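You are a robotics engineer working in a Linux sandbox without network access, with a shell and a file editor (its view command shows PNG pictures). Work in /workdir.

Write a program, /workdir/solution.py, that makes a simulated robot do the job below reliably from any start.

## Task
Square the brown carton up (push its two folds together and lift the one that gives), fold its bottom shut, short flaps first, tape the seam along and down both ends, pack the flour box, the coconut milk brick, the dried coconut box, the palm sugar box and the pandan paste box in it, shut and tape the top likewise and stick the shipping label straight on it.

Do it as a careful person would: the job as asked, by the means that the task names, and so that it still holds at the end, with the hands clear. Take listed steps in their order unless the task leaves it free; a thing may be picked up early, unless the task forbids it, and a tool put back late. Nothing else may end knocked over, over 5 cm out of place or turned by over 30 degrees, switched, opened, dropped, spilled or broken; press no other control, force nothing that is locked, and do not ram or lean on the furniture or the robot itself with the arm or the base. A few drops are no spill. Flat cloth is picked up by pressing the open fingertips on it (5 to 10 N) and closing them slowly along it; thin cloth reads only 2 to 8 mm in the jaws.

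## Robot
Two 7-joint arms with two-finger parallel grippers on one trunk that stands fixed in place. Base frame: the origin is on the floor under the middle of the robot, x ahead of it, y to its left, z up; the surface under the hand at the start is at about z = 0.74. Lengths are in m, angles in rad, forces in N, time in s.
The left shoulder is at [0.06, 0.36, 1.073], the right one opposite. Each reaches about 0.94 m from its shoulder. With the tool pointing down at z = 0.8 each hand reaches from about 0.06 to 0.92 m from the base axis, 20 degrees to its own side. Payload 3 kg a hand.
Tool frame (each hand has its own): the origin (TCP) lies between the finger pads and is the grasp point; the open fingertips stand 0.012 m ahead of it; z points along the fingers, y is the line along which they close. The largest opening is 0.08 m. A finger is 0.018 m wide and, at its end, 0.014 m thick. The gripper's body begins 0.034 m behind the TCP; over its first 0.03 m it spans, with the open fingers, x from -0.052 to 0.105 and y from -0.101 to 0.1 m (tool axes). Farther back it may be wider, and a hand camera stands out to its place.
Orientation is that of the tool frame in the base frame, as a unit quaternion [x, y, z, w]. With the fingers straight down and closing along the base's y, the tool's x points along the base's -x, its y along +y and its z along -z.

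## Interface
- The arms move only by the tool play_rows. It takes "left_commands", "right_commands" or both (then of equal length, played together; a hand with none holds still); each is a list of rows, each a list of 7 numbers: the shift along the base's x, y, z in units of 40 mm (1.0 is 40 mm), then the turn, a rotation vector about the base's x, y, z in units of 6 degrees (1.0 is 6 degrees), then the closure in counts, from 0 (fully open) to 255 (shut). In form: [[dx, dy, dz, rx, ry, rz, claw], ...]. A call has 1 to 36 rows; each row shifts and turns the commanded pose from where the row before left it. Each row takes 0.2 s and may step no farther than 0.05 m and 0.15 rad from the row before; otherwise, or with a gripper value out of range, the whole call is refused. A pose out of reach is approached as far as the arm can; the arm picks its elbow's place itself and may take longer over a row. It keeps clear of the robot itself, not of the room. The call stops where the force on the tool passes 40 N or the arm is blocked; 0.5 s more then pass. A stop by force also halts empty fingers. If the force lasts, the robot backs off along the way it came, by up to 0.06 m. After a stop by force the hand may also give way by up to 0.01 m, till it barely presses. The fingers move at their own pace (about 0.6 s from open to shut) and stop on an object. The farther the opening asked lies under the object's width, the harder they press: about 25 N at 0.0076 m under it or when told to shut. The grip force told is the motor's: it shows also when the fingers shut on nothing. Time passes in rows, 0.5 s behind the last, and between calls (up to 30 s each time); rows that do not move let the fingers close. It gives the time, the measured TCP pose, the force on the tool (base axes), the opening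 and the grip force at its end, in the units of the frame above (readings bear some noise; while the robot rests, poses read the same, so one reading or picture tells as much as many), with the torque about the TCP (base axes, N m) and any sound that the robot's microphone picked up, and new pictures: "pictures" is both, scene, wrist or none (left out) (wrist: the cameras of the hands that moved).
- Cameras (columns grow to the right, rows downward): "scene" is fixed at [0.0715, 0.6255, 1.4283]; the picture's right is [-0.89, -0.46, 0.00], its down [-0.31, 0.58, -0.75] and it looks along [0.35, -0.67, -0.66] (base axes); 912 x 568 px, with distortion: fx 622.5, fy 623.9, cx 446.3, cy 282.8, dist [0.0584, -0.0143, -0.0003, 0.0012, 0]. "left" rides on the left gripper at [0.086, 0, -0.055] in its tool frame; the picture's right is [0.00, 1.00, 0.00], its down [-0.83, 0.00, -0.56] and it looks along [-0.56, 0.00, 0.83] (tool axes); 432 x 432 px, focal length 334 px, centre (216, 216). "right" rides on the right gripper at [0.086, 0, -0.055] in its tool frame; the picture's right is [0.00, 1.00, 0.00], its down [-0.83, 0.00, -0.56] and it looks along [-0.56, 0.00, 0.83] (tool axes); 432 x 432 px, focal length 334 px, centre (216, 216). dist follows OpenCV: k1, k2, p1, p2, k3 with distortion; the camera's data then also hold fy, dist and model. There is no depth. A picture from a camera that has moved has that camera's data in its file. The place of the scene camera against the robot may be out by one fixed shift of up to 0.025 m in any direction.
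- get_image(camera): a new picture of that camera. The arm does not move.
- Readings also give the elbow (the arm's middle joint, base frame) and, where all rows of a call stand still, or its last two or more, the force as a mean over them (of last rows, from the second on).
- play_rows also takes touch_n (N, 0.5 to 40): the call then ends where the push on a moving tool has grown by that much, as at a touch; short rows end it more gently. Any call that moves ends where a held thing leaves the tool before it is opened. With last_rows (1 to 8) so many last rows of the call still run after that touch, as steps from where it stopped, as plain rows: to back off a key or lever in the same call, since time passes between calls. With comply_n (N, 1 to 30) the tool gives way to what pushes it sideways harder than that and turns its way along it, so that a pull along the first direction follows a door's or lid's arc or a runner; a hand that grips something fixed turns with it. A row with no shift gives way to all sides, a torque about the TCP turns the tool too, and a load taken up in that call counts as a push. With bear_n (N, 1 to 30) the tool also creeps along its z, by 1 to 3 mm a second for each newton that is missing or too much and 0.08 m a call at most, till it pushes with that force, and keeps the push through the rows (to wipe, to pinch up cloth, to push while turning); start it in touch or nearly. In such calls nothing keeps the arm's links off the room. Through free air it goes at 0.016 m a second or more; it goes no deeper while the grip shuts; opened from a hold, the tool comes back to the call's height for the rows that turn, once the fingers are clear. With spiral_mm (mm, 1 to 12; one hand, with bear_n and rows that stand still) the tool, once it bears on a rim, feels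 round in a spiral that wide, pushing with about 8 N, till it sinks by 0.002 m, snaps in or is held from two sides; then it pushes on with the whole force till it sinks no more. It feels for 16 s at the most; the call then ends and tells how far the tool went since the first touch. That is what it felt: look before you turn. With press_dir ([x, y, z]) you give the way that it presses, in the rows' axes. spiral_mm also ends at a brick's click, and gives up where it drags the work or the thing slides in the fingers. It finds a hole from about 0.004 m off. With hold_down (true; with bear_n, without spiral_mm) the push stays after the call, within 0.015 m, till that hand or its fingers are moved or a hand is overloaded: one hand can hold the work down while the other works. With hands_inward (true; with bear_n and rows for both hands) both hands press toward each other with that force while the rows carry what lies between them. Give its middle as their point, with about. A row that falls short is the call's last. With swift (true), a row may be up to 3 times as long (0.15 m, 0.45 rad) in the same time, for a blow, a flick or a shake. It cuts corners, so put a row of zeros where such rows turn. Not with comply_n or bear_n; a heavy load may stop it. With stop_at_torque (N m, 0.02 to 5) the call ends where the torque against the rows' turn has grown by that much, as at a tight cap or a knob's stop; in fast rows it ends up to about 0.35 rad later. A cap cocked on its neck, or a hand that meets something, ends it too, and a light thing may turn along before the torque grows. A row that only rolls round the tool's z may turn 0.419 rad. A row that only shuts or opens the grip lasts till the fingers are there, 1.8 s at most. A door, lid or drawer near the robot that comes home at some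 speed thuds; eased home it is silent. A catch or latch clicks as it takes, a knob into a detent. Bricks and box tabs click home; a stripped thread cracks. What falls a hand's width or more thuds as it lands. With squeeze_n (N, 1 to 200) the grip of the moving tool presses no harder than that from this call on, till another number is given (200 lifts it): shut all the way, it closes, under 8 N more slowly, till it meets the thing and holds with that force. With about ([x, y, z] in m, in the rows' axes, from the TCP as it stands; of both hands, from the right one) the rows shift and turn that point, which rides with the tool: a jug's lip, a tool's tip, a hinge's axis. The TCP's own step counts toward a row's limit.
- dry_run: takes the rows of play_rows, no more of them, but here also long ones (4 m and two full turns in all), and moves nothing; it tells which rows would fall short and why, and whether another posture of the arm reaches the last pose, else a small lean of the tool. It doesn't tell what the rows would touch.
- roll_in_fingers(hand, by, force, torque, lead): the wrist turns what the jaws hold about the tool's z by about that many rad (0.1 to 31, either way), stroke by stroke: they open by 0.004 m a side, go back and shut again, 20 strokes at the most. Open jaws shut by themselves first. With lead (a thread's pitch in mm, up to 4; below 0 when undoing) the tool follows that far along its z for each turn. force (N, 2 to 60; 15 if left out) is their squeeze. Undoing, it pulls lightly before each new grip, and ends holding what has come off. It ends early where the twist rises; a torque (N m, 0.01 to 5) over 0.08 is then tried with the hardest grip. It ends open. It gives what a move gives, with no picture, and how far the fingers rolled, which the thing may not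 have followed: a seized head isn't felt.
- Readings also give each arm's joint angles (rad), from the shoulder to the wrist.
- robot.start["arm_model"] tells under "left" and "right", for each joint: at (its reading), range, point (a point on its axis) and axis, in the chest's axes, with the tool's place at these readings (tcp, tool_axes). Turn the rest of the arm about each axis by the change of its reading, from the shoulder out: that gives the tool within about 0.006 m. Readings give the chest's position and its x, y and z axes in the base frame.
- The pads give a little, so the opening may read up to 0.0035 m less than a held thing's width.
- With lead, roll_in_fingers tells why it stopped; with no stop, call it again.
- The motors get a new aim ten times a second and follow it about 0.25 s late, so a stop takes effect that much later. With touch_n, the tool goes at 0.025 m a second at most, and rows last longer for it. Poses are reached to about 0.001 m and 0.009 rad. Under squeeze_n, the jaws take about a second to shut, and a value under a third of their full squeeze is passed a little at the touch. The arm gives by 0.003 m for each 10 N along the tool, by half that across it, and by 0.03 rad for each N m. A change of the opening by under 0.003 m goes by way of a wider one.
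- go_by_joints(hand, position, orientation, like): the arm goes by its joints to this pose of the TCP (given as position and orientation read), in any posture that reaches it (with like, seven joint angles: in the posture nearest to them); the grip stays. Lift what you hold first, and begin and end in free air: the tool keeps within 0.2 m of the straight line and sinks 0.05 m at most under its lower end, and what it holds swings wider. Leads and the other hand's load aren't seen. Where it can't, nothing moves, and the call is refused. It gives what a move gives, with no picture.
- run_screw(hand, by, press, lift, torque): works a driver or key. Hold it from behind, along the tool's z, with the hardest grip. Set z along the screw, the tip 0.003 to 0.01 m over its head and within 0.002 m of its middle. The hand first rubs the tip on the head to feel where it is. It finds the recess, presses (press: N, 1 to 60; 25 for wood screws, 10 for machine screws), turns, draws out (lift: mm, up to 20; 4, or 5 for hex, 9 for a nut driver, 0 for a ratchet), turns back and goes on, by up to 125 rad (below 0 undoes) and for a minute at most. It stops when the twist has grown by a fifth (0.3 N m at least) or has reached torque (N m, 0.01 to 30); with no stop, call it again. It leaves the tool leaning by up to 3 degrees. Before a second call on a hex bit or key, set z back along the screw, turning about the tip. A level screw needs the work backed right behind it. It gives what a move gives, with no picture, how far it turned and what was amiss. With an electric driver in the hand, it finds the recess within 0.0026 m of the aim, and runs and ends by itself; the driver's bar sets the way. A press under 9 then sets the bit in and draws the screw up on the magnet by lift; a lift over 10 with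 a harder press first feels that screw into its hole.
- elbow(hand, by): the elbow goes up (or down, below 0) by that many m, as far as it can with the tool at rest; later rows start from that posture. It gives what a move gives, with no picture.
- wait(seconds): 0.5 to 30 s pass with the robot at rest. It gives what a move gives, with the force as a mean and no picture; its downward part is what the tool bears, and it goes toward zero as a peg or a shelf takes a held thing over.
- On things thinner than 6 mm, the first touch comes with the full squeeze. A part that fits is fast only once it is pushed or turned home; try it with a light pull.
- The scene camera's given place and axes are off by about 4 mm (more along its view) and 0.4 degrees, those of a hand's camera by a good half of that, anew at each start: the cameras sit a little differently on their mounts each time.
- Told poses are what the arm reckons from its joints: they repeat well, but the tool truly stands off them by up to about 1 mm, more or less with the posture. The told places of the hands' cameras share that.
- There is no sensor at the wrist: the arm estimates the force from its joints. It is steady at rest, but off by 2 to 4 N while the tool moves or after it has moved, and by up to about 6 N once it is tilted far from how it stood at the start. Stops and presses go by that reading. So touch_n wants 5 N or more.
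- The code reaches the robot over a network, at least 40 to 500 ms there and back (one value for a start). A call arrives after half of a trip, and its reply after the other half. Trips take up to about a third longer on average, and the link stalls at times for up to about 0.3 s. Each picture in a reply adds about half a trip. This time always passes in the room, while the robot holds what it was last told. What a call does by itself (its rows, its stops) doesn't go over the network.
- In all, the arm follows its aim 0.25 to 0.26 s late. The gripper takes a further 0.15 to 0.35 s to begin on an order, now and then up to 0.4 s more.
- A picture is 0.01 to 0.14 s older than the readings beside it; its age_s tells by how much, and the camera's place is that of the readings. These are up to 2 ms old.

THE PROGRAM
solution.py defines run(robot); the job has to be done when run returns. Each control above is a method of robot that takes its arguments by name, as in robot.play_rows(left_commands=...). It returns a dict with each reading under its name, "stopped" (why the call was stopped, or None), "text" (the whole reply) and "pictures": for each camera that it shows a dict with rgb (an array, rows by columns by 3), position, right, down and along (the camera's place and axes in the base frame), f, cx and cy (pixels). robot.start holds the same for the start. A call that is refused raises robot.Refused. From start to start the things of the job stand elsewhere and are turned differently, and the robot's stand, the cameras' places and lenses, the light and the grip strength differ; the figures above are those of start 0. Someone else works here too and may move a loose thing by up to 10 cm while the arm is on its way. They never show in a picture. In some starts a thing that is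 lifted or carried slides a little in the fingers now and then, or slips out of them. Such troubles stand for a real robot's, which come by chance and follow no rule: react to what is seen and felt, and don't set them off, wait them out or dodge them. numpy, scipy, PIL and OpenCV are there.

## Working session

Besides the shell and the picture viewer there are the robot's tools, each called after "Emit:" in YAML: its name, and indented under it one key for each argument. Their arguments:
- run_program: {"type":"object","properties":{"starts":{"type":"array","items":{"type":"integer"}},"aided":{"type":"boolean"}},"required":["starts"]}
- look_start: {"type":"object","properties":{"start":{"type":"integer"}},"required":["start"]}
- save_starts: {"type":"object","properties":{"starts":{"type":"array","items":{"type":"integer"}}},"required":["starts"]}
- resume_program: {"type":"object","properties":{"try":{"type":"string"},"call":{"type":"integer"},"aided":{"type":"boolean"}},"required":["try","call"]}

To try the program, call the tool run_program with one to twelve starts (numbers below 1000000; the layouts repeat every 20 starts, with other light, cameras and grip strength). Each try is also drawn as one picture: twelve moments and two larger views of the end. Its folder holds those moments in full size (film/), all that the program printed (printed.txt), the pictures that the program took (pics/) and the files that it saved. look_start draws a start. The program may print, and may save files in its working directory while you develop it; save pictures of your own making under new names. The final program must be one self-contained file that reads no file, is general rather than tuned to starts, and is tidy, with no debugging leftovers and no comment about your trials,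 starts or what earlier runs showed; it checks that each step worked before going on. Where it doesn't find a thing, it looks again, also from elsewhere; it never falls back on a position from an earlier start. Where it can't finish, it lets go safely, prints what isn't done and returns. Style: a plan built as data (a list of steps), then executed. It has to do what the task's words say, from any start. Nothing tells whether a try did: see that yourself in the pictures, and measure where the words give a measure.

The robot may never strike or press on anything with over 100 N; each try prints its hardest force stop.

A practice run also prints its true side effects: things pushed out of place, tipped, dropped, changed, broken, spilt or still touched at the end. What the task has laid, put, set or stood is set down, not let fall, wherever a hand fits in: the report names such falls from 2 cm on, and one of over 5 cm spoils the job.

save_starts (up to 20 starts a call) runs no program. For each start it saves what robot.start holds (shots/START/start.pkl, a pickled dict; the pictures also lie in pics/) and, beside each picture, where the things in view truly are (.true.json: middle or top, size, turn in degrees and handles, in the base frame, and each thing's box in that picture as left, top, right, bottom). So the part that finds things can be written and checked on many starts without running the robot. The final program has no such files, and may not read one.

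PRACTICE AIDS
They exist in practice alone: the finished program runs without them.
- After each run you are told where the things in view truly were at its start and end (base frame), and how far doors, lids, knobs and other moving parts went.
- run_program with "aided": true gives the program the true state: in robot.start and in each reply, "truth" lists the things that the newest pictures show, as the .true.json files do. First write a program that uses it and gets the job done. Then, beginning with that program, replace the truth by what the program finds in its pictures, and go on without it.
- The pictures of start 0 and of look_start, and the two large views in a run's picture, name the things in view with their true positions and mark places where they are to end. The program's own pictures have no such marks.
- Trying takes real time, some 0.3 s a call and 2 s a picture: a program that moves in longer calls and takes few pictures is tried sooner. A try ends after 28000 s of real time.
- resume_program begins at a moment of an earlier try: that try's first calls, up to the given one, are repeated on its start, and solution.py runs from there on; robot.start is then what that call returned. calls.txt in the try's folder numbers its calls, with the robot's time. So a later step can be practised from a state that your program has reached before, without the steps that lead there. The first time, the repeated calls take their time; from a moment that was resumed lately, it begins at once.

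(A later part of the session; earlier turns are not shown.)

```bash
cd /workdir; cat src/tape.py src/pack.py src/label.py
```

```text
TAIL = 0.06                                   # how far the tape runs down each end
GUN_GRIP = A([0.031, 0, 0.002])
GUN_WAY = A([0.58, -0.5, 1.2]), tool(heading(17) - UP, [0, -1, 0])


def gun_axes(tilt, travel):
    """The gun with its head down, leading the handle by tilt degrees."""
    x, y = travel * sd(tilt) - UP * cd(tilt), -travel * cd(tilt) - UP * sd(tilt)
    return np.column_stack([x, y, np.cross(x, y)])


def gun_grasp(pitch):
    return tool([sd(pitch), 0, -cd(pitch)], [-1, 0, 0])


def on_handle(place, pitch, up=0.):
    G = turn(UP, place[3])
    return A([*place[:2], TABLE + GUN_LEVEL + up]) + G @ GUN_GRIP, G @ gun_grasp(pitch)


def over_handle(place, pitch):
    """High over the handle, but no nearer to the shoulder than the arm can fold."""
    p, R = on_handle(place, pitch, 0.28)
    return A([max(p[0], 0.53), min(p[1], -0.47), p[2]]), R


class Taper(Folder):
    """Works the tape gun with the right hand."""

    def take_gun(self):
        def close_view(place):
            G = turn(UP, place[3])
            return 'right', view_pose(place[:3] + G @ [0.02, 0, 0.33], place[:3] + G @ [0.10, 0, GUN_LEVEL], G[:, 1])

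        place = self.find('gun', close_view)
        self.path(right=[on_handle(place, 38, 0.12), on_handle(place, 38, 0.03)])
        require(not self.go('right', *on_handle(place, 38), step=0.005, touch_n=15), 'something is in the way of the handle')
        self.grip('right', 255, squeeze_n=200)
        show(self, 'gun gripped')  #dev
        require(0.016 < self.width('right') < 0.027, 'the fingers have missed the handle')
        self.held = 'gun'
        self.by('right', UP * 0.04, step=0.008)
        self.view('right')  #dev
        self.path(right=[on_handle(place, 38, 0.1), over_handle(place, 38), GUN_WAY], step=0.03)
        self.view('right')  #dev
        require(0.016 < self.width('right') < 0.027, 'the gun is not in the fingers')

    def tape(self):
        """Runs the tape up one end, along the seam and down the other end, and cuts it."""
        self.measure_carton() if self.held != 'gun' else None
        c, u, w = self.carton()
        top, t = c + UP * (RIM + BOARD), -u
        if self.held != 'gun':
            self.take_gun()
        grip, grasp = GUN_GRIP - [0.001, 0, 0], gun_grasp(45)
        end, ride = LENGTH / 2 + BOARD + ROLLER_RADIUS, ROLLER_RADIUS - 0.002

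        def pose(along, up, tilt):
            G = gun_axes(tilt, t)
            return top + t * along + UP * up + G @ (grip - ROLLER), G @ grasp

        self.path(right=[GUN_WAY, pose(-end - 0.04, 0.06, 20)], left=[view_pose(top + t * 0.06 + UP * 0.26, top - t * (end + 0.06) + UP * 0.13, w) + (0,)])
        self.view('left'); self.view('right'); vouch_gun(self, grip, grasp)  #dev
        self.go('left', top + t * 0.06 + UP * 0.10, tool(-UP, t), 0, squeeze_n=200)
        self.go('left', top + t * 0.06 + UP * (TIP + 0.004), step=0.008)
        self.by('left', -UP * 0.008, step=0.002, hold=2)
        show(self, 'hold')  #dev
        self.sounds = ''
        self.path(right=[pose(-end - 0.02, 0, 20), pose(-end - 0.01, -TAIL, 20)], step=0.02, hold=1)
        show(self, 'wall')  #dev
        self.go('right', *pose(-end + 0.010, -TAIL, 20), step=0.003, hold=3)
        show(self, 'press')  #dev
        self.go('right', *pose(-end + 0.010, -0.01, 20), step=0.004, hold=1)
        show(self, 'up')  #dev
        self.path(right=[pose(-end + ROLLER_RADIUS - 0.002 * cd(a), ride * sd(a), 20) for a in (0, 20, 45, 70, 90)], step=0.003, hold=2)
        show(self, 'corner')  #dev
        self.go('right', *pose(-0.04, ride, 20), step=0.005, hold=1)
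        show(self, 'top')  #dev
        self.by('left', UP * 0.1, step=0.01)
        R = tool(-w * sd(25) - UP * cd(25), w + t * 0.5)
        self.go('left', top + w * 0.16 + t * 0.1 + UP * 0.12, R, 255)
        self.path(right=[pose(0, ride, 5), pose(0.06, ride, -15), pose(0.11, ride, -35)], step=0.008, spin=0.04, hold=1)
        show(self, 'end')  #dev
        steady = top + w * 0.055 - t * 0.02 - R[:, 2] * TIP
        self.path(left=[(steady + UP * 0.04, None), (steady + UP * 0.006, None)], step=0.02)
        self.go('left', steady - UP * 0.001, step=0.002, hold=2)
        show(self, 'steady')  #dev
        corner = ((-0.012, ride, -45), (0, ride, -56), (0.008, 0.006, -60), (0.008, -0.008, -60), (0, -0.012, -60), (-0.006, -0.014, -60))
        self.path(right=[pose(end + along, up, tilt) for along, up, tilt in corner], step=0.004, spin=0.04, hold=1)
        show(self, 'round')  #dev
        self.go('right', *pose(end - 0.006, -TAIL, -60), step=0.004, hold=1)
        show(self, 'down')  #dev
        unrolled, self.sounds = 'rip' in self.sounds, ''
        for tilt in (-44, -39, -34, -29):
            self.go('right', *pose(end - 0.006, -TAIL, tilt), spin=0.04, hold=2)
            show(self, tilt)  #dev
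            if 'snap' in self.sounds:
                break
        self.go('right', *pose(end + 0.04, -TAIL, tilt), step=0.008)
        self.path(left=[(steady + UP * 0.1 + w * 0.05, None), (PARKED['left'] + [0.1, 0, 0], DOWN, 0)])
        self.by('right', UP * 0.15)
        self.go('right', *GUN_WAY)
        note('   unrolled', unrolled, 'cut', 'snap' in self.sounds)  #dev
        self.flaps[self.roll > 0] = [90, 90]

    def put_gun_back(self):
        if self.held != 'gun':
            self.take_gun()
        home = self.gun_home
        self.path(right=[over_handle(home, 45), on_handle(home, 45, 0.1)], step=0.03)
        self.go('right', *on_handle(home, 42, 0.03), step=0.015)
        self.by('right', -UP * 0.04, step=0.003, touch_n=7)
        show(self, 'gun down')  #dev
        self.held, self.places['gun'] = None, home
        self.grip('right', claw(0.05))
        self.path(right=[(self.p['right'] - self.R['right'][:, 2] * 0.03 + UP * 0.05, None), (self.p['right'] + UP * 0.2, None)], step=0.02)


GRIP_DEPTH = 0.004                            # the TCP under the top of a box
OFF_CENTRE = 0.029                            # the TCP from the carton's middle, so that the hand's camera fits in


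def over_box(place, size, flip=0, lean=0, up=0.):
    """A hand on a box, so far toward one end that the other end fits in the carton."""
    R = turn(UP, wrap(place[3], 180) + flip) @ DOWN
    return A([*place[:2], place[2] + size[2] - GRIP_DEPTH + up]) - R[:, 0] * max(0, size[0] / 2 - 0.046), turn(R[:, 0], lean) @ R


class Packer(Taper):
    """Packs the boxes."""

    def hand_for(self, place):
        return 'left' if place[1] > -0.02 else 'right'

    def take_box(self, name, squeeze):
        def close_view(place):
            h = self.hand_for(place)
            other = HANDS[h == 'left']
            if np.linalg.norm(self.p[other] - PARKED[other]) > 0.03:
                self.travel(0, **{other: (PARKED[other], DOWN)})
            R = turn(UP, np.clip(wrap(place[3], 180), -70, 70)) @ DOWN
            return h, (A([*place[:2], max(0.90, self.carton_top() - 0.02)]) + R[:, 0] * 0.02, R)

        place, size = self.find(name, close_view), self.sizes[name]
        h = 'left' if np.linalg.norm(self.p['right'] - PARKED['right']) < 0.03 else 'right'
        require(size[2] < 0.06, f'the {name} stands on end')
        opening, blocks = min(0.08, size[1] + 0.018), self.blocks([name])

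        def merit(variant):
            pose = over_box(place, size, *variant)
            room = min(self.room(hand_hull((pose[0] + UP * up, pose[1]), opening), blocks) for up in (0, 0.03))
            strain = abs(wrap(place[3], 180) + variant[0] - (10 if h == 'left' else 30))
            return min(room, 0.01) - 0.0002 * abs(variant[1]) - 0.00002 * strain - 0.001 * max(0, strain - 125)

        flips = (0, 180 if wrap(place[3], 180) < 20 else -180)
        variant = max(((flip, lean) for flip in flips for lean in (0, -6, 6, -12, 12)), key=merit)
        note('   variant', h, variant, round(merit(variant) * 1000))  #dev
        above = over_box(place, size, *variant, self.p[h][2] - place[2] - size[2])
        midway = turn(UP, (wrist_yaw(self.R[h]) + wrist_yaw(above[1])) / 2) @ DOWN
        self.path(**{h: [(None, midway), (*above, claw(opening)), over_box(place, size, *variant, 0.025)]}, step=0.03)
        blocked = self.go(h, *over_box(place, size, *variant), step=0.005, touch_n=8)
        require(not blocked or self.p[h][2] < place[2] + size[2] + 0.002, f'something is in the way of the {name}')
        self.grip(h, 255, squeeze_n=squeeze)
        show(self, 'gripped')  #dev
        require(abs(self.width(h) - size[1] + 0.002) < 0.007, f'the fingers have missed the {name}')
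        self.held = name
        self.by(h, UP * 0.03, step=0.008)
        return h

    def stow(self, h, size, side, floor):
        """Lowers the held box into the open carton; side: 0 for the middle, or the end that it is pushed to."""
        c, u, far = self.carton()
        level, block_first = tool(-UP, -far), tool(-UP * cd(8) - far * sd(8), -far)
        line, brim = A([*c[:2], 0.]) + far * OFF_CENTRE, c[2] + RIM + FLAP

        def toward(end, height):
            """The pose that gets farthest to that end while the forearm stays above the flaps."""
            tilt = {1: 13, 0: 0, -1: 7}[end]
            reach = LENGTH / 2 - 0.002 - 0.101 * cd(tilt) + 0.037 * sd(tilt)
            return line + u * end * reach + UP * height, tool(u * end * sd(tilt) - UP * cd(tilt), -far)

        self.travel(**{h: (line + UP * (brim + 0.07) - far * 0.012, block_first)})
        self.view(h)  #dev
        way_in = [(line + UP * (brim - down) - far * back, block_first) for down, back in ((0.052, 0.016), (0.06, 0.007), (0.085, 0.007))]
        self.path(**{h: [*way_in, (line + UP * (brim - 0.10), level), toward(side, floor + size[2] + 0.012)]}, step=0.012, hold=1)
        show(self, 'in')  #dev
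        self.by(h, -UP * 0.022, step=0.002, touch_n=5)
        show(self, 'set')  #dev
        self.held = None
        self.grip(h, claw(size[1] + (0.014 if side else 0.006)))
        over, low = floor + size[2] + TIP + 0.012, floor + size[2] - 0.002
        if side:
            self.path(**{h: [(self.p[h] - self.R[h][:, 2] * 0.026 + UP * 0.003, None), (line + UP * over, level)]}, step=0.01)
            self.grip(h, 255, squeeze_n=8)
            self.path(**{h: [toward(-side, over), toward(-side, low), (line + UP * low - u * side * 0.017, level)]}, step=0.008)
            spreading = [(None, None, claw(w)) for w in (0.015, 0.03, 0.045, 0.06, 0.07, 0.08, 0.08, 0.08)]
            self.path(**{h: [*spreading, (line + UP * low - u * side * 0.005, None)]}, step=0.004, hold=2)
            show(self, 'pushed')  #dev
            self.grip(h, claw(0.06))
        self.path(**{h: [(line + UP * over, None), (line + UP * (brim + 0.06), None)]}, step=0.02)

    def pack(self, name, squeeze, side, under):
        floor = TABLE + 2 * BOARD if side else TABLE + BOARD
        floor = self.places[under][2] + self.sizes[under][2] if under else floor
        if not self.packed:
            self.measure_carton()
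        h = self.take_box(name, squeeze)
        self.stow(h, self.sizes[name], side, floor)
        c, u, far = self.carton()
        views = self.look(**{h: view_pose(c - far * 0.05 + UP * 0.38, c, -u)})
        self.match_carton(views)
        c, u, far = self.carton()
        expected = [*(c + u * side * 0.07 + far * 0.02)[:2], floor, bearing(far)]
        self.places[name], score = fit(views, self.shape(name), expected, 0.04, 25)
        vouch(self, name, self.places[name], score, 1)  #dev
        self.packed.append(name)


STRIP = LABEL[0] / 3                          # the label bends about a line this far from each end
LABEL_ASIDE = 0.044                           # its middle from the seam


def label_pinch(bend, d, pitch, side):
    """The left hand with the label's free end between its fingertips; d runs from that end along the label."""
    z = d * cd(pitch) - UP * sd(pitch)
    return bend - z * (0.02 + TIP), tool(z, np.cross(UP, d) * side)


class Labeller(Packer):
    """Takes the label from its feeder and sticks it on."""

    def take_label(self):
        def close_view(place):
            R = turn(UP, place[3]) @ DOWN
            return 'left', (A([*place[:2], 0.93]) + R[:, 0] * 0.04, R)

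        place = self.find('label', close_view)
        d = heading(place[3])
        bend = A([*place[:2], TABLE + FEEDER[2] + 0.0015]) - d * STRIP / 2
        side = 1 if place[3] > -8 else -1             # the camera's side that spares the wrist
        at, R = label_pinch(bend, d, 40, side)
        self.path(left=[(at - d * 0.1 + UP * 0.13, None), (at - d * 0.07 + UP * 0.1, R, claw(0.05)), (at - d * 0.05 - UP * 0.004, R)], step=0.03)
        self.path(left=[(at - UP * 0.004, R), (at, R)], step=0.006, hold=1)
        show(self, 'at label')  #dev
        self.grip('left', 255, squeeze_n=200)
        show(self, 'pinched')  #dev
        self.held = 'label'
        self.by('left', (UP - d) * 0.1, step=0.004, hold=1)
        show(self, 'pulled')  #dev
        self.view('left')  #dev
        return side

    def stick_label(self):
        self.measure_carton()
        c, u, far = self.carton()
        middle = c + UP * (RIM + BOARD) + far * LABEL_ASIDE
        self.travel(right=(middle + u * 0.22 + UP * 0.2, tool(-UP, u)))
        side = self.take_label()
        far_end = middle + u * LABEL[0] / 2

        def laying(angle, extra=0.):
            return label_pinch(far_end + (UP * sd(angle) - u * cd(angle)) * (2 * STRIP - 0.002) + UP * extra, u, 60, side)

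        def pressing(along, lean, up):
            R = tool(-u * sd(lean) - UP * cd(lean), u)
            return middle + u * along + UP * up - R @ A([0.009, 0, TIP]), R, 255

        def press(along, lean):
            self.path(right=[pressing(along, lean, 0.03), pressing(along, lean, 0.008)], step=0.02)
            self.by('right', -UP * 0.014, step=0.002, touch_n=7)
            show(self, 'pressed')  #dev

        self.travel(left=laying(80, 0.05))
        spy(self, middle + UP * 0.05, u, far)  #dev
        self.path(left=[laying(80, 0.01), *(laying(a) for a in (80, 70, 60, 50, 40, 30, 20, 10, 3))], step=0.005, hold=1)
        show(self, 'laid')  #dev
        spy(self, middle + UP * 0.02, u, far)  #dev
        self.go('right', *pressing(STRIP + 0.07, 40, 0.08))
        press(STRIP, 40)
        self.held = None
        self.grip('left', claw(0.02))
        self.by('left', -u * 0.05 + UP * 0.003, step=0.005)
        self.by('left', -u * 0.08 + UP * 0.12)
        for along in (0, -STRIP, -STRIP - 0.012):
            self.by('right', UP * 0.03, step=0.015)
            press(along, 20)
        self.by('right', UP * 0.05, step=0.015)
        self.flaps = [[90, 90], [90, 90]]
        self.measure_carton()

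    def park(self):
        self.travel(0, True, **{h: (PARKED[h], DOWN) for h in HANDS})

    def recover(self):
        """After trouble: lets go of what has slipped and draws the hands up."""
        for h in HANDS:
            self.sync(h)
        self.held = None
        for h in HANDS:
            self.grip(h, claw(min(0.08, self.width(h) + 0.015)))
            self.go(h, A([*self.p[h][:2], max(self.p[h][2], 0.93)]), step=0.02, roughly=True)
```

```bash
cd /workdir; cat src/vision.py; cat mk.sh lg2 ed.py; cat exp/s1.py; ls runs/054_start0 runs/054_start0/film
```

```text
def blur(image, sigma):
    return cv2.GaussianBlur(image, (0, 0), sigma)


def ramp(x, zero, one):
    return np.clip((x - zero) / (one - zero), 0, 1)


class View:
    """A hand camera's picture as maps of edge direction and of colour, taken relative to the table's brown."""

    def __init__(self, picture, offsets, fingers_open=True):
        """offsets: what the open fingers have shown so far of how this camera sits on its mount."""
        self.f, self.centre = picture['f'], A([picture['cx'], picture['cy']]) - 0.5
        rgb = np.asarray(picture['rgb'], np.float32) + 4
        self.clear = np.ones(rgb.shape[:2], np.float32)
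        self.clear[295:, :112] = self.clear[295:, 320:] = 0          # the open fingers
        log = np.log(blur(rgb, 1.0))
        light, red, yellow = log.mean(2), log[..., 0] - log[..., 1], log[..., 1] - log[..., 2]
        cos = sin = energy = 0
        for channel in (light, blur(1.5 * red, 0.8), blur(1.5 * yellow, 0.8)):
            dx, dy = (cv2.Sobel(channel, -1, *order, scale=0.125) for order in ((1, 0), (0, 1)))
            cos, sin, energy = cos + dx * dx - dy * dy, sin + 2 * dx * dy, energy + dx * dx + dy * dy
        self.edges = np.dstack([cos, sin]) * (0.5 / (blur(energy, 3) + 0.012 ** 2))[..., None]
        self.edges -= blur(self.edges, 5)
        self.eye, self.axes = CAM_AT, CAM_AXES.T
        if fingers_open and len(offsets) < 7:
            offsets.append(self.axes @ self.finger_offset())
        self.axes = A([picture[k] for k in ('right', 'down', 'along')], float)
        self.eye = A(picture['position']) - np.median(offsets, axis=0) @ self.axes
        self.edges *= self.clear[..., None]
        brown = (red > 0.1) & (red < 0.6) & (yellow > 0.15) & (yellow < 0.6) & (light > 3.4)
        if brown.sum() < 500:
            brown[:] = True
        grain, tint = light - blur(light, 2.5), red + yellow - blur(red + yellow, 2.5)
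        printed = ramp(blur(np.abs(grain), 3), 0.02, 0.05)
        blue_print = ramp(blur(grain * tint, 4) / (blur(grain * grain, 4) + 0.001), 0.03, 0.15)
        light, red, yellow = (blur(m - np.median(m[brown]), 1.0) for m in (light, red, yellow))
        grey = ramp(red, -0.12, -0.2) * ramp(yellow, -0.16, -0.26)
        wood = ramp(np.hypot(red, yellow), 0.2, 0.1)
        scarlet = ramp(red, 0.08, 0.25) * ramp(yellow, 0.15, 0.02)
        self.colours = {
            'flour box': ramp(yellow, 0.2, 0.4) * ramp(red, 0.1, 0.02),
            'coconut milk brick': ramp(np.hypot(red - 0.03, yellow + 0.03), 0.25, 0.15) * printed * ramp(blur(light, 3), -0.3, 0),
            'dried coconut box': grey * ramp(blur(light, 2), -0.5, -0.2) * (0.4 * printed + 0.6 * blue_print),
            'palm sugar box': ramp(blur(scarlet, 2), 0.1, 0.5) * printed,
            'pandan paste box': ramp(blur(ramp(red, -0.35, -0.5) * ramp(yellow, -0.25, -0.12), 2), 0.1, 0.5) * printed,
            'label': grey * ramp(light, -0.1, 0.25), 'feeder': grey * ramp(light, -0.1, -0.4),
            'red': scarlet * (1 - printed), 'orange': ramp(red, 0.05, 0.15) * ramp(yellow, 0.1, 0.25), 'brown': 1 - grey, 'wood': wood}

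    def finger_offset(self):
        """How far the open finger pads seem displaced, which shows how the camera sits on its mount."""
        pads, offset = Shape(0.001), np.zeros(3)
        for y in (-0.0502, 0.0502):
            corners = [[0.0082, y * 0.84, 0.0108], [0.0082, y, 0.0108], [0.0082, y, -0.0033], [-0.0111, y, -0.0033], [-0.0111, y * 0.84, -0.0033]]
            for p, q in zip(corners, corners[1:]):
                pads.line(p, q)
        for step, n in ((0.001, 8), (0.0003, 4), (0.0001, 3)):
            shifts = offset + np.stack(np.meshgrid(*[np.arange(-n, n + 1) * step] * 3), -1).reshape(-1, 3)
            offset = shifts[likeness([self], pads, np.zeros(4), shifts, [0], step / 0.0005).argmax()]
        return offset

    def project(self, points):
        local = (points - self.eye) @ self.axes.T
        return self.centre + self.f * local[..., :2] / np.maximum(local[..., 2:], 0.01)

    def read(self, image, points):
        """The image's values where these points (rows by columns by 3) fall; zero outside the picture."""
        return cv2.remap(image, self.project(points).astype(np.float32), None, cv2.INTER_LINEAR)


class Shape:
    """What a thing looks like in its own frame: edges, panels that may hide them, and patches of colour."""

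    def __init__(self, spacing):
        self.spacing, self.points, self.directions, self.panels, self.patches = spacing, [], [], [], []

    def line(self, p, q):
        p, q = A(p, float), A(q, float)
        n = max(1, round(np.linalg.norm(q - p) / self.spacing))
        self.points += [p + (q - p) * (i + 0.5) / n for i in range(n)]
        self.directions += [unit(q - p)] * n

    def outline(self, corners):
        for p, q in zip(corners, [*corners[1:], corners[0]]):
            self.line(p, q)

    def panel(self, corner, e1, e2, sides='0123'):
        self.panels.append((corner, e1, e2))
        corners = [corner, corner + e1, corner + e1 + e2, corner + e2]
        for k in map(int, sides):
            self.line(corners[k], corners[(k + 1) % 4])

    def block(self, centre, size):
        x, y, z = np.diag(size)
        low = A(centre) - A(size) / 2
        self.panel(low + z, x, y)
        for corner, along in ((low, x), (low + x, y), (low + x + y, -x), (low + y, -y)):
            self.panel(corner, along, z, '01')

    def patch(self, colour, points, weight):
        self.patches.append((colour, A(points, float), weight))

    def in_sight(self, eye):
        rays = A(self.points) - eye
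        seen = np.ones(len(rays), bool)
        for corner, e1, e2 in self.panels:
            back = np.linalg.inv(np.column_stack([e1, e2, unit(np.cross(e1, e2))]))
            start, step = back @ (eye - corner), rays @ back.T
            k = -start[2] / np.where(np.abs(step[:, 2]) < 1e-9, 1e-9, step[:, 2])
            hit = start[:2] + k[:, None] * step[:, :2]
            seen &= ~((k > 0) & ((1 - k) * np.linalg.norm(rays, axis=1) > 0.005) & (np.abs(hit - 0.5) < 0.5).all(1))
        return seen


def ring(centre, radius, n=16):
    return [A(centre) + radius * heading(360 * k / n) for k in range(n)]


def rectangle(centre, length, width):
    return [A(centre) + A([x * length, y * width, 0]) / 2 for x, y in ((-1, -1), (1, -1), (1, 1), (-1, 1))]


def spread(centre, length, width, rim=False):
    """Points over a level rectangle, or along its rim."""
    xs, ys = (np.linspace(-1, 1, max(2, round(side / 0.012) + 1)) for side in (length, width))
    return [A(centre) + A([x * length, y * width, 0]) / 2 for x in xs for y in ys if not rim or max(abs(x), abs(y)) == 1]


def likeness(views, shape, place, shifts, yaws, soften):
    """How well the shape matches the views at place (x, y, z, yaw), for each further yaw and shift."""
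    scores = np.zeros((len(yaws), len(shifts)))
    for view in views:
        edges = blur(view.edges, soften) * soften if soften > 1 else view.edges
        colours = [blur(view.colours[colour] * view.clear, soften) for colour, _, _ in shape.patches]
        for row, yaw in zip(scores, yaws):
            R, at = turn(UP, place[3] + yaw), A(place[:3]) + shifts[:, None]
            seen = shape.in_sight((view.eye - place[:3]) @ R)
            points = A(shape.points)[seen] @ R.T
            run = view.project(points + place[:3] + A(shape.directions)[seen] @ R.T * 0.001) - view.project(points + place[:3])
            twice = 2 * np.arctan2(run[:, 1], run[:, 0])
            weights = -np.column_stack([np.cos(twice), np.sin(twice)]) / len(points)
            row += view.read(edges, at + points).reshape(len(shifts), -1) @ weights.ravel()
            for image, (_, spots, weight) in zip(colours, shape.patches):
                row += weight * view.read(image, at + spots @ R.T).mean(1)
    return scores / len(views)


def fit(views, shape, place, reach, swing, step=0.005, starts=3):
    """The best place within reach (m) and swing (degrees) of the given one, and its score."""
    arm = np.linalg.norm(A(shape.points)[:, :2], axis=1).max()

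    def search(place, reach, swing, step):
        offsets = np.arange(-round(reach / step), round(reach / step) + 1) * step
        shifts = A([(x, y, 0) for x in offsets for y in offsets])
        yaws = np.linspace(-swing, swing, 2 * round(math.radians(swing) * arm / step / 1.5) + 1)
        scores = likeness(views, shape, place, shifts, yaws, max(step / 0.002, 0.5))
        return [(scores[k, i], A(place) + [*shifts[i], yaws[k]]) for i, k in enumerate(scores.argmax(0))]

    rough, results = search(A(place, float), reach, swing, step), []
    while rough and len(results) < starts:
        first = place = max(rough, key=lambda r: r[0])[1]
        rough = [r for r in rough if np.linalg.norm(r[1][:2] - first[:2]) > 1.5 * step]
        for fine in (step / 2.5, step / 6, 0.0004):
            score, place = max(search(place, 3 * fine, min(swing, math.degrees(4.5 * fine / arm)), fine), key=lambda r: r[0])
        results.append((score, place))
    return max(results, key=lambda r: r[0])[::-1]


def table_edge(views, xs, ys, side):
    """Where among xs the brown of the table ends, toward the robot (side -1) or away from it (+1)."""
    shape = Shape(0.01)
    shape.line([0, ys[0], 0], [0, ys[1], 0])
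    for x, weight in ((-0.012, 1), (0.012, -1)):
        shape.patch('brown', [[x * side, y, 0] for y in np.arange(*ys, 0.01)], weight)
    xs = np.arange(*xs, 0.002)
    return xs[likeness(views, shape, A([0, 0, TABLE, 0]), xs[:, None] * [1, 0, 0], [0], 1).argmax()]


def box_shape(name, size):
    length, width, height = size
    shape = Shape(0.004)
    shape.block(UP * height / 2, size)
    shape.patch(name, spread(UP * height, length - 0.008, width - 0.008), 0.6)
    shape.patch(name, spread(UP * height / 2, length + 0.03, width + 0.03, rim=True), -0.4)
    return shape


def label_shape():
    """x runs from the label's free end into its feeder."""
    shape, top = Shape(0.004), UP * FEEDER[2]
    shape.outline(rectangle(top, *LABEL))
    shape.patch('label', spread(top, LABEL[0] - 0.01, LABEL[1] - 0.01), 0.4)
    shape.patch('feeder', [top + A([x, y, 0]) for x in (-0.01, 0.015, 0.04, 0.068) for y in (-0.048, 0.048)] + [top + A([0.068, 0, 0])], 0.6)
    return shape


def gun_shape():
    shape, handle, roll = Shape(0.005), A([0.0025, 0, GUN_LEVEL + 0.008]), ROLL + UP * 0.056
    shape.outline(rectangle(handle, 0.125, 0.022))
    shape.outline(ring(roll, ROLL_RADIUS, 60))
    shape.outline(ring(roll, 0.037, 44))
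    shape.outline(ring(ROLLER + UP * 0.056, ROLLER_RADIUS, 14))
    shape.patch('red', spread(handle, 0.11, 0.008) + ring(roll, 0.025), 0.6)
    shape.patch('orange', ring(roll, 0.046), 0.4)
    return shape


def carton_shape(roll=90, shear=90, flaps=((0, 0), (0, 0))):
    """x runs along its length. roll: 90 top up, -90 bottom up, 0 on its side with the top toward +y.
    flaps: how far the (short, long) flaps of the bottom and of the top are folded."""
    shape, R = Shape(0.006), turn([1, 0, 0], roll)
    base, side, high = A([LENGTH, 0, 0]), WIDTH * A([cd(shear), 0, sd(shear)]), A([0, 1., 0])
    stand = STAND[roll] if shear == 90 else BOARD
    origin = -base / 2 - side / 2 * (shear == 90)
    for corner, run, long in ((origin, base, 1), (origin + base, side, 0), (origin + base + side, -base, 1), (origin + side, -side, 0)):
        along = unit(run)
        inward, rim = np.cross(along, high), (SHORT_RIM, RIM)[long]
        corner = corner - inward * BOARD / 2
        panels = [(corner - high * RIM, run, high * 2 * RIM, '13')]
        for end, angles in zip((-1, 1), flaps):
            if long or angles[1] < 80:
                out = high * end * cd(angles[long]) + inward * sd(angles[long])
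                panels.append((corner + high * end * rim + along * 0.002, run - along * 0.004, out * FLAP, '123' if angles[long] < 20 else '0123'))
        for p, e1, e2, sides in panels:
            shape.panel(R @ p + UP * stand, R @ e1, R @ e2, sides)
    return shape
#!/bin/bash
cd /workdir; (cat src/core.py src/dev.py $(cat src/PARTS); for x in "$@"; do if [ -f "$x" ]; then cat $x; else echo "$x"; fi; done) > solution.py
#!/bin/bash
# lg2 run regex [tail]
for d in $(ls -dv /workdir/runs/$1_start*); do echo "== ${d##*/}"; grep -E "${2:-.}" $d/log.txt | sed 's/; the commanded pose.*//; s/ (the readings are from after the stop)//' | cut -c1-${4:-170} | tail -${3:-12}; grep -A3 Traceback $d/printed.txt | head -0; tail -4 $d/printed.txt | grep -E "Error|line [0-9]"; done
def sub(f,*pairs):
    p=f'/workdir/src/{f}.py'; s=open(p).read()
    for a,b in zip(pairs[::2],pairs[1::2]):
        assert s.count(a)>=1,(f,a); s=s.replace(a,b)
    open(p,'w').write(s)
def run(robot):
    b = Labeller(robot); LIMIT[:] = [60, 300]
    c = A([0.519, -0.104, TABLE]); u = heading(-90)
    fold = A([0.518, -0.395, 0.757]) + b.R['right'] @ A([-0.009, 0, 0.006]) - u * 0.003
    b.p['left'] = left_stop(c, u, 13)[0] - u * 0.0; b.p['left'] = b.pos('left') + u * 0.008; b.p['right'] = b.pos('right') - u * 0.008
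    def swing(a, shift):
        lean = np.interp(a, [10, 60, 120], [-8, -5, 0]); Ra = tool(-u * sd(lean) - UP * cd(lean), u)
        at = fold + u * (shift + WIDTH * (cd(a) - cd(2))) + UP * WIDTH * (sd(a) - sd(2))
        return {'left': left_stop(c + u * shift, u, a), 'right': (at - Ra @ A([-0.009, 0, 0.006]), Ra)}
    for a in range(13, 56, 3):
        try: b.both([swing(a, np.interp(a, [30, 90], [0, SQUARING_SHIFT]))], pictures='scene')
        except Trouble: break
        show(b, a); note('      ', T(b, 'brown carton')['centre'], true_carton(b)[1], f3((b.pos('left') - b.p['left']) * 1000), '|', f3((b.pos('right') - b.p['right']) * 1000))
runs/054_start0:
calls.txt
film
film.png
log.txt
pics
printed.txt
s001_00l.pkl
s002_00r.pkl
s003_00l.pkl
s004_00r.pkl
s005_01l.pkl
s006_01r.pkl
s007_01r.pkl
s008_02r.pkl
s009_03l.pkl
s010_03r.pkl
s011_04l.pkl
s012_04r.pkl
s013_05l.pkl
s014_05r.pkl
solution.py
state00.pk
state01.pk
state02.pk
state03.pk
state04.pk
state05.pk

runs/054_start0/film:
00_0s.png
01_33s.png
02_41s.png
03_55s.png
04_81s.png
05_92s.png
06_98s.png
07_142s.png
08_160s.png
09_180s.png
10_196s.png
11_219s.png
```

```bash
cd /workdir; cat runs/055_start4/log.txt | cut -c1-260; cat runs/054_start0/log.txt | cut -c1-200; tail -5 runs/055_start4/calls.txt | cut -c1-600
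```

```text
  [13] #1 |L 518 34 754 F 1 7 -0 w46 |R 518 -391 789 F -0 -6 -2 w46
       [0.517, -0.095, 0.744]  lW=10 -1 4 -0 | -0 -3 -1
  [16] #2 |L 518 34 754 F 0 8 -2 w46 |R 518 -389 799 F -1 -7 -2 w46
       [0.517, -0.095, 0.747]  lW=11 -1 4 -0 | 0 -3 1
  [19] #3 |L 518 35 754 F -1 9 0 w46 |R 518 -387 807 F 0 -10 -1 w46
       [0.517, -0.095, 0.746]  lW=14 -1 4 -0 | 0 -4 0
  [22] #4 |L 518 34 754 F 0 7 -0 w46 |R 518 -384 815 F -1 -8 -2 w46
       [0.518, -0.096, 0.744]  lW=20 -1 3 -0 | 0 -4 1
  [25] #5 |L 518 34 754 F -1 8 -1 w46 |R 518 -379 823 F 0 -7 -1 w46
       [0.518, -0.096, 0.742]  lW=25 -1 3 -1 | 0 -2 1
  [28] #6 |L 518 34 754 F -1 8 -0 w46 |R 518 -375 831 F -0 -7 0 w46
       [0.517, -0.096, 0.742]  lW=28 -1 3 -0 | 0 -3 0
  [31] #7 |L 518 33 754 F -1 8 -1 w46 |R 518 -372 839 F -0 -6 -0 w46
       [0.518, -0.097, 0.742]  lW=31 -1 4 -1 | 0 -3 1
  [34] #8 |L 518 29 754 F -2 8 -0 w46 |R 518 -371 847 F -0 -6 2 w46
       [0.518, -0.101, 0.742]  lW=34 -1 4 -1 | 0 -3 1
  [37] #9 |L 518 25 754 F 1 8 0 w46 |R 518 -371 854 F 1 -6 3 w46
       [0.517, -0.106, 0.742]  lW=37 -1 4 -0 | 0 -3 1
STOPPED stopped in row 1 (left hand): the force on the tool passed its limit at 40 N (the readings are from after the stop); the commanded pose is now the measured one
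0 find everything #0 t=0 real=0
   carton 0.39 @ 379 5 -93 err -2.2 -0.2 -0.0  bW=178 lW=2 (s2)
front 0.253 back 0.669
   flour box 1.08 @ 417 195 -4 err 0.0 -0.2 0.4 z 20 (s4)
   coconut m 1.12 @ 331 293 -35 err -0.5 -0.1 -0.5 z 18 (s4)
   dried coc 1.09 @ 579 -22 -81 err -3.1 1.0 0.1 z 19 (s4)
   palm suga 0.90 @ 588 -242 89 err -4.7 0.6 0.6 z 17 (s4)
   pandan pa 0.80 @ 421 302 -93 err 0.5 -0.2 -1.8 z 17 (s4)
   gun 1.48 @ 425 -399 -1 err -2.8 0.7 0.9 z 29 (s4)
   label 1.47 @ 651 250 30 err 0.9 0.8 0.4 z 75 (s4)
1 push the folds together #6 t=9 real=40
   carton 0.49 @ 380 3 -93 err -1.3 -2.3 -0.3  bW=178 lW=2 rW=2 (s6)
  [beside] #11 |L 387 137 755 F -2 0 -1 w46 |R 362 -301 756 F 1 -0 0 w46
STOPPED stopped in row 8 (right hand): the force on the tool changed by as much as was asked; the commanded pose now lies on the row's line, as far along as the tool got
  [touch] #12 |L 387 138 755 F -1 1 -1 w46 |R 362 -290 756 F 1 -1 -1 w46
  [given] #15 |L 388 146 755 F 0 24 1 w46 |R 362 -280 768 F 1 -24 1 w46
  [risen] #16 |L 386 102 764 F -1 4 -2 w46 |R 370 -156 899 F 2 -4 2 w46
   shear 54 0.13 0.11 0.18 0.16 0.15 0.17 0.20 0.22 0.41 0.22 0.19 0.12 0.13 0.15 0.16
   carton 0.41 @ 375 -84 -93 err -1.1 2.0 0.4  bW=126 lW=54 (s7)
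2 set the carton square #21 t=86 real=161
  [vee] #23 |L 381 52 755 F 0 2 0 w46 |R 366 -292 881 F 2 -1 2 w34
  [112] #24 |L 384 104 764 F -1 1 -1 w46 |R 372 -154 910 F 2 -3 2 w34
  [133] #27 |L 413 98 1040 F -1 1 -1 w46 |R 374 -92 876 F 1 -0 1 w34
   shear 90 0.13 0.14 0.14 0.12 0.10 0.12 0.13 0.25 0.35
   carton 0.35 @ 374 -84 -92 err -1.3 2.0 0.3 z 89 up 0.00 res 1 rW=89 (s8)
3 turn it bottom up #32 t=142 real=247
   carton 0.28 @ 372 -86 -92 err -3.4 -0.7 0.3 !! z 89 up 0.00 res 1 rW=89 (s10)
   spot 450 -70 room 15
  [clamp] #37 |L 368 54 848 F -3 8 -0 w30 |R 355 -223 850 F 3 -7 2 w30 j4:0.14
  [turned] #39 |L 471 69 902 F -4 7 -2 w30 |R 469 -208 904 F 5 -8 1 w30
  [down] #40 |L 471 69 890 F -4 8 0 w30 |R 470 -208 892 F 4 -7 2 w30
4 fold the short bottom flaps #42 t=167 real=285
   carton 0.33 @ 448 -70 -90 err -1.3 -0.6 0.7 z 136 up -1.00 res 1 rW=89 (s12)
  [tucked] #48 |L 449 30 928 F -2 -2 6 w30 |R 448 -168 929 F 2 2 6 w30
5 fold the long bottom flaps #51 t=200 real=337
   carton 0.34 @ 447 -70 -91 err -2.2 -0.4 -0.3 z 136 up -1.00 res 1 rW=90 lB=67 rB=66 (s14)
  [straddle] #57 |L 396 -69 935 F 2 -1 2 w80 |R 592 -238 1079 F 2 1 -0 w0
STOPPED stopped in row 11 (right hand): the arm was blocked; the commanded pose is now the measured one
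TROUBLE ['fold_long_flaps:911', 'path:164'] stopped in row 11 (right hand): the arm was blocked; the commanded pose is now the measured one
  [trouble] #58 |L 396 -68 936 F 0 -0 1 w80 |R 592 -237 1080 F 3 -0 -1 w0
21 62.3 s play_rows
22 63.6 s play_rows
23 65.0 s play_rows
24 66.4 s play_rows
25 67.9 s play_rows
```

View /workdir/runs/054_start0/film/11_219s.png

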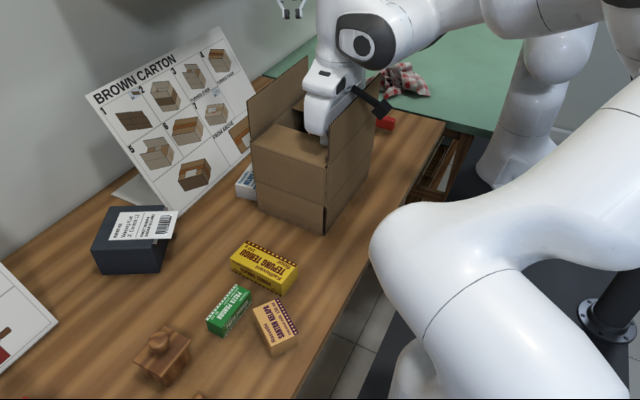

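```bash
cd /workdir; cat mock.py | head -150; cat bk.py | head -60; tail -3 runs/054_start0/calls.txt; ls runs/054_start0/pics | head
```

```text
"""kinematic stand-in for the robot: python3 - < mock.py with LAY=n"""
import traceback,os,pickle,sys,numpy as np
sys.path.insert(0,'/workdir'); import bk
from bk import M,ikb,fkb,Rot,A
os.makedirs(f'/tmp/mock{LAY}',exist_ok=True); os.chdir(f'/tmp/mock{LAY}')
G={}; exec(open('/workdir/solution.py').read(),G)
Lay=pickle.load(open('/workdir/layouts.pk','rb'))[LAY]
FR=[.25,.30,.35,.30,.40,.40,.30,.35,.40,.35,.25,.35,.30,.35,.35,.30,.30,.25,.40,.30][LAY]
if 'wooden pusher' in Lay: FR=round((Lay['wooden pusher']['centre'][0]-.203)*20)/20
def tr(n,d):
    t=Lay.get(n); return A([*t['centre'][:2],.74,t['yaw']]) if t else A(d)
P={n:tr(n,[FR+.25,.2,.74,0]) for n in G['BOXES']}; P['label']=tr('shipping label',0)+[0,0,0,90]
P['carton']=tr('brown carton',[FR+.15,P['flour box'][1]-.19,.74,-90]); t=Lay.get('red tape gun')
P['gun']=A([*t['handles'][0][:2],.74,t['yaw']]) if t else A([FR+.15,P['carton'][1]-.42,.74,10])
class R:
    class Refused(Exception): pass
    def __init__(s):
        s.q={h:M[h]['at'][None].copy() for h in ('left','right')}; s.pose={h:[a[0] for a in fkb(h,s.q[h])[:2]] for h in s.q}; s.w={h:.08 for h in s.q}; s.t=0; s.worst={}; s.start=s.reply()
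    def reply(s,stopped=None):
        r=dict(clock=s.t,stopped=stopped,text='heard: rip snap',pictures={h:{} for h in s.q})
        for h in s.q: r.update({h+'_position':s.pose[h][0],h+'_orientation':Rot.from_matrix(s.pose[h][1]).as_quat(),h+'_ft_force':[0,0,0],h+'_gripper_width':s.w[h],h+'_finger_force':0,h+'_joint angles':s.q[h][0]})
        return r
    def play_rows(s,touch_n=None,**k):
        for h in s.q:
            rows=k.get(h+'_commands') or []
            for r in rows:
                assert np.linalg.norm(r[:3])*.04<=.05 and np.radians(np.linalg.norm(r[3:6])*6)<=.15,r
                p,Rm=s.pose[h]; p=p+A(r[:3])*.04; Rm=Rot.from_rotvec(np.radians(A(r[3:6])*6)).as_matrix()@Rm; s.pose[h]=[p,Rm]; s.w[h]=.08*(1-r[6]/255)
                s.n=getattr(s,'n',0)+1
                if np.linalg.norm(r[:3])>.3 or np.linalg.norm(r[3:6])>.4 or s.n%4==0:
                    s.q[h],e,mg=ikb(h,p[None],Rm[None],s.q[h],it=6); lo,hi=M[h]['range'].T; j=np.minimum(s.q[h][0]-lo,hi-s.q[h][0]).argmin()+1
                    v=-e[0]*10 if e[0]>.004 else mg[0]; f=[x for x in traceback.extract_stack() if x.name not in ('path','go','by','both','travel','look','call','grip','play_rows','find')][-1]; key=(G['STEP'][0],h[0],f.name[:9]+':'+str(f.lineno))
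                    if v<s.worst.get(key,(9,))[0]: s.worst[key]=(v,j,p.round(2))
            if rows and np.linalg.norm(fkb(h,s.q[h])[0][0]-p)>.03 or rows and G['angle_between'](fkb(h,s.q[h])[1][0],Rm)>8: s.q[h]=bk.best(h,[(p,Rm)],24)[0][1]
        s.t+=.7+.2*max(len(k.get(h+'_commands') or []) for h in s.q)
        return s.reply('touch as was asked' if touch_n==7 else None)
    def wait(s,seconds): s.t+=seconds; return s.reply()
    def get_image(s,camera): return s.reply()
class V:
    def __init__(s,*a): s.eye=np.zeros(3)
seen=set()
def vouch(b,name,place,score,tol):
    if name not in seen: seen.add(name); return P[name]
    return place
def shear(b,angles):
    c,u=b.base(); t=c+u*.07+G['UP']*.07; b.look(right=G['view_pose'](t+np.cross(u,G['UP'])*.2+G['UP']*.27,t,-u)); b.shear=52 if 2 in angles else 90
G.update(View=V,fit=lambda v,sh,pl,*a,**k:(A(pl,float),1.),table_edge=lambda v,xs,ys,side:FR+.425*(side>0),vouch=vouch,snap=lambda *a:0,require=lambda *a:0); G['Folder'].measure_shear=shear
r=R(); G['run'](r)
print(LAY,'front',FR,'t',round(r.t),'calls',G['_calls'][0],' '.join(f"{k[0]}{k[1]} {k[2]} j{v[1]}={v[0]:.2f}|" for k,v in r.worst.items() if v[0]<.0))
print('   ',' '.join(l.strip().replace('spot ','').replace('variant ','').replace(' room ','/').replace(' ',',') for l in open('log.txt') if 'spot' in l or 'variant' in l))
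"""batch kinematics for offline reach studies"""
import numpy as np
from kin import M, CH, Rot, A
exec(open('/workdir/src/core.py').read().split('class Arms')[0])
def fkb(h,q):
    m=M[h]; N=len(q); R=np.tile(np.eye(3),(N,1,1)); t=np.zeros((N,3)); P=[]; X=[]
    for i in range(7):
        a=m['axis'][i]; p=m['point'][i]; P.append(R@p+t+CH); X.append(R@a)
        K=A([[0,-a[2],a[1]],[a[2],0,-a[0]],[-a[1],a[0],0]]); d=(q[:,i]-m['at'][i])[:,None,None]
        Ri=np.eye(3)+np.sin(d)*K+(1-np.cos(d))*(K@K)
        t=np.einsum('nij,nj->ni',R,p-Ri@p)+t; R=R@Ri
    return R@m['tcp']+t+CH, R@m['tool_axes'].T, np.stack(P,1), np.stack(X,1)
def ikb(h,p,R,q,it=12,pull=0.25):
    lo,hi=M[h]['range'].T; mid=(lo+hi)/2; half=(hi-lo)/2
    for k in range(it):
        pp,RR,P,X=fkb(h,q); e=np.c_[p-pp,0.3*Rot.from_matrix(R@RR.transpose(0,2,1)).as_rotvec()]
        J=np.concatenate([np.cross(X,pp[:,None]-P),0.3*X],2).transpose(0,2,1)
        Ji=J.transpose(0,2,1)@np.linalg.inv(J@J.transpose(0,2,1)+1e-4*np.eye(6))
        g=-pull*(np.exp(-(hi-q)/0.3)-np.exp(-(q-lo)/0.3))*(k<it-3)
        dq=(Ji@e[...,None]+(np.eye(7)-Ji@J)@g[...,None])[...,0]
        dq*=np.minimum(1,0.4/(np.abs(dq).max(1)+1e-9))[:,None]; q=np.clip(q+dq,lo,hi)
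    return q,np.linalg.norm(e,axis=1),np.minimum(q-lo,hi-q).min(1)
def best(h,poses,N=48,seed=0,top=1):
    lo,hi=M[h]['range'].T; q=np.random.RandomState(seed).uniform(lo,hi,(N,7)); q[0]=M[h]['at']
    q,e,mg=ikb(h,*poses[0],q,it=45); Q=[]; S=np.full(N,9.)
    for p,R in poses:
        q,e,mg=ikb(h,p,R,q,it=8); Q.append(q); S=np.minimum(S,np.where(e>0.003,-e*10,mg))
    o=np.argsort(-S)[:top]; return [(S[i],A(Q)[:,i]) for i in o]
ROLLER=A([0.235,-0.034,0.])
def gun_axes(tilt,travel):
    x,y=travel*sd(tilt)-UP*cd(tilt),-travel*cd(tilt)-UP*sd(tilt); return np.column_stack([x,y,np.cross(x,y)])
def grasp(pitch,cam): return tool([sd(pitch),0,-cd(pitch)],[cam,0,0])
def tape_poses(top,t,Rg,pg=A([.04,0,.004]),b0=20,b1=-52):
    e=0.1355; st=[(-e,-.055,b0),(-e,0,b0),(-.12,.012,b0*.7),(-.06,.012,b0*.3),(0,.012,0),(.06,.012,b1*.4),(.12,.012,b1*.8),(e,0,b1),(e,-.055,b1)]
    out=[]
    for s,hh,b in st:
        G=gun_axes(b,t); out.append((top+t*s+UP*hh-G@ROLLER+G@pg,G@Rg))
    return out
60 216.6 s play_rows
61 217.8 s play_rows
62 218.7 s play_rows
000_left.json
000_left.png
000_right.json
000_right.png
000_scene.json
000_scene.png
002_left.json
002_left.png
003_right.json
003_right.png
```

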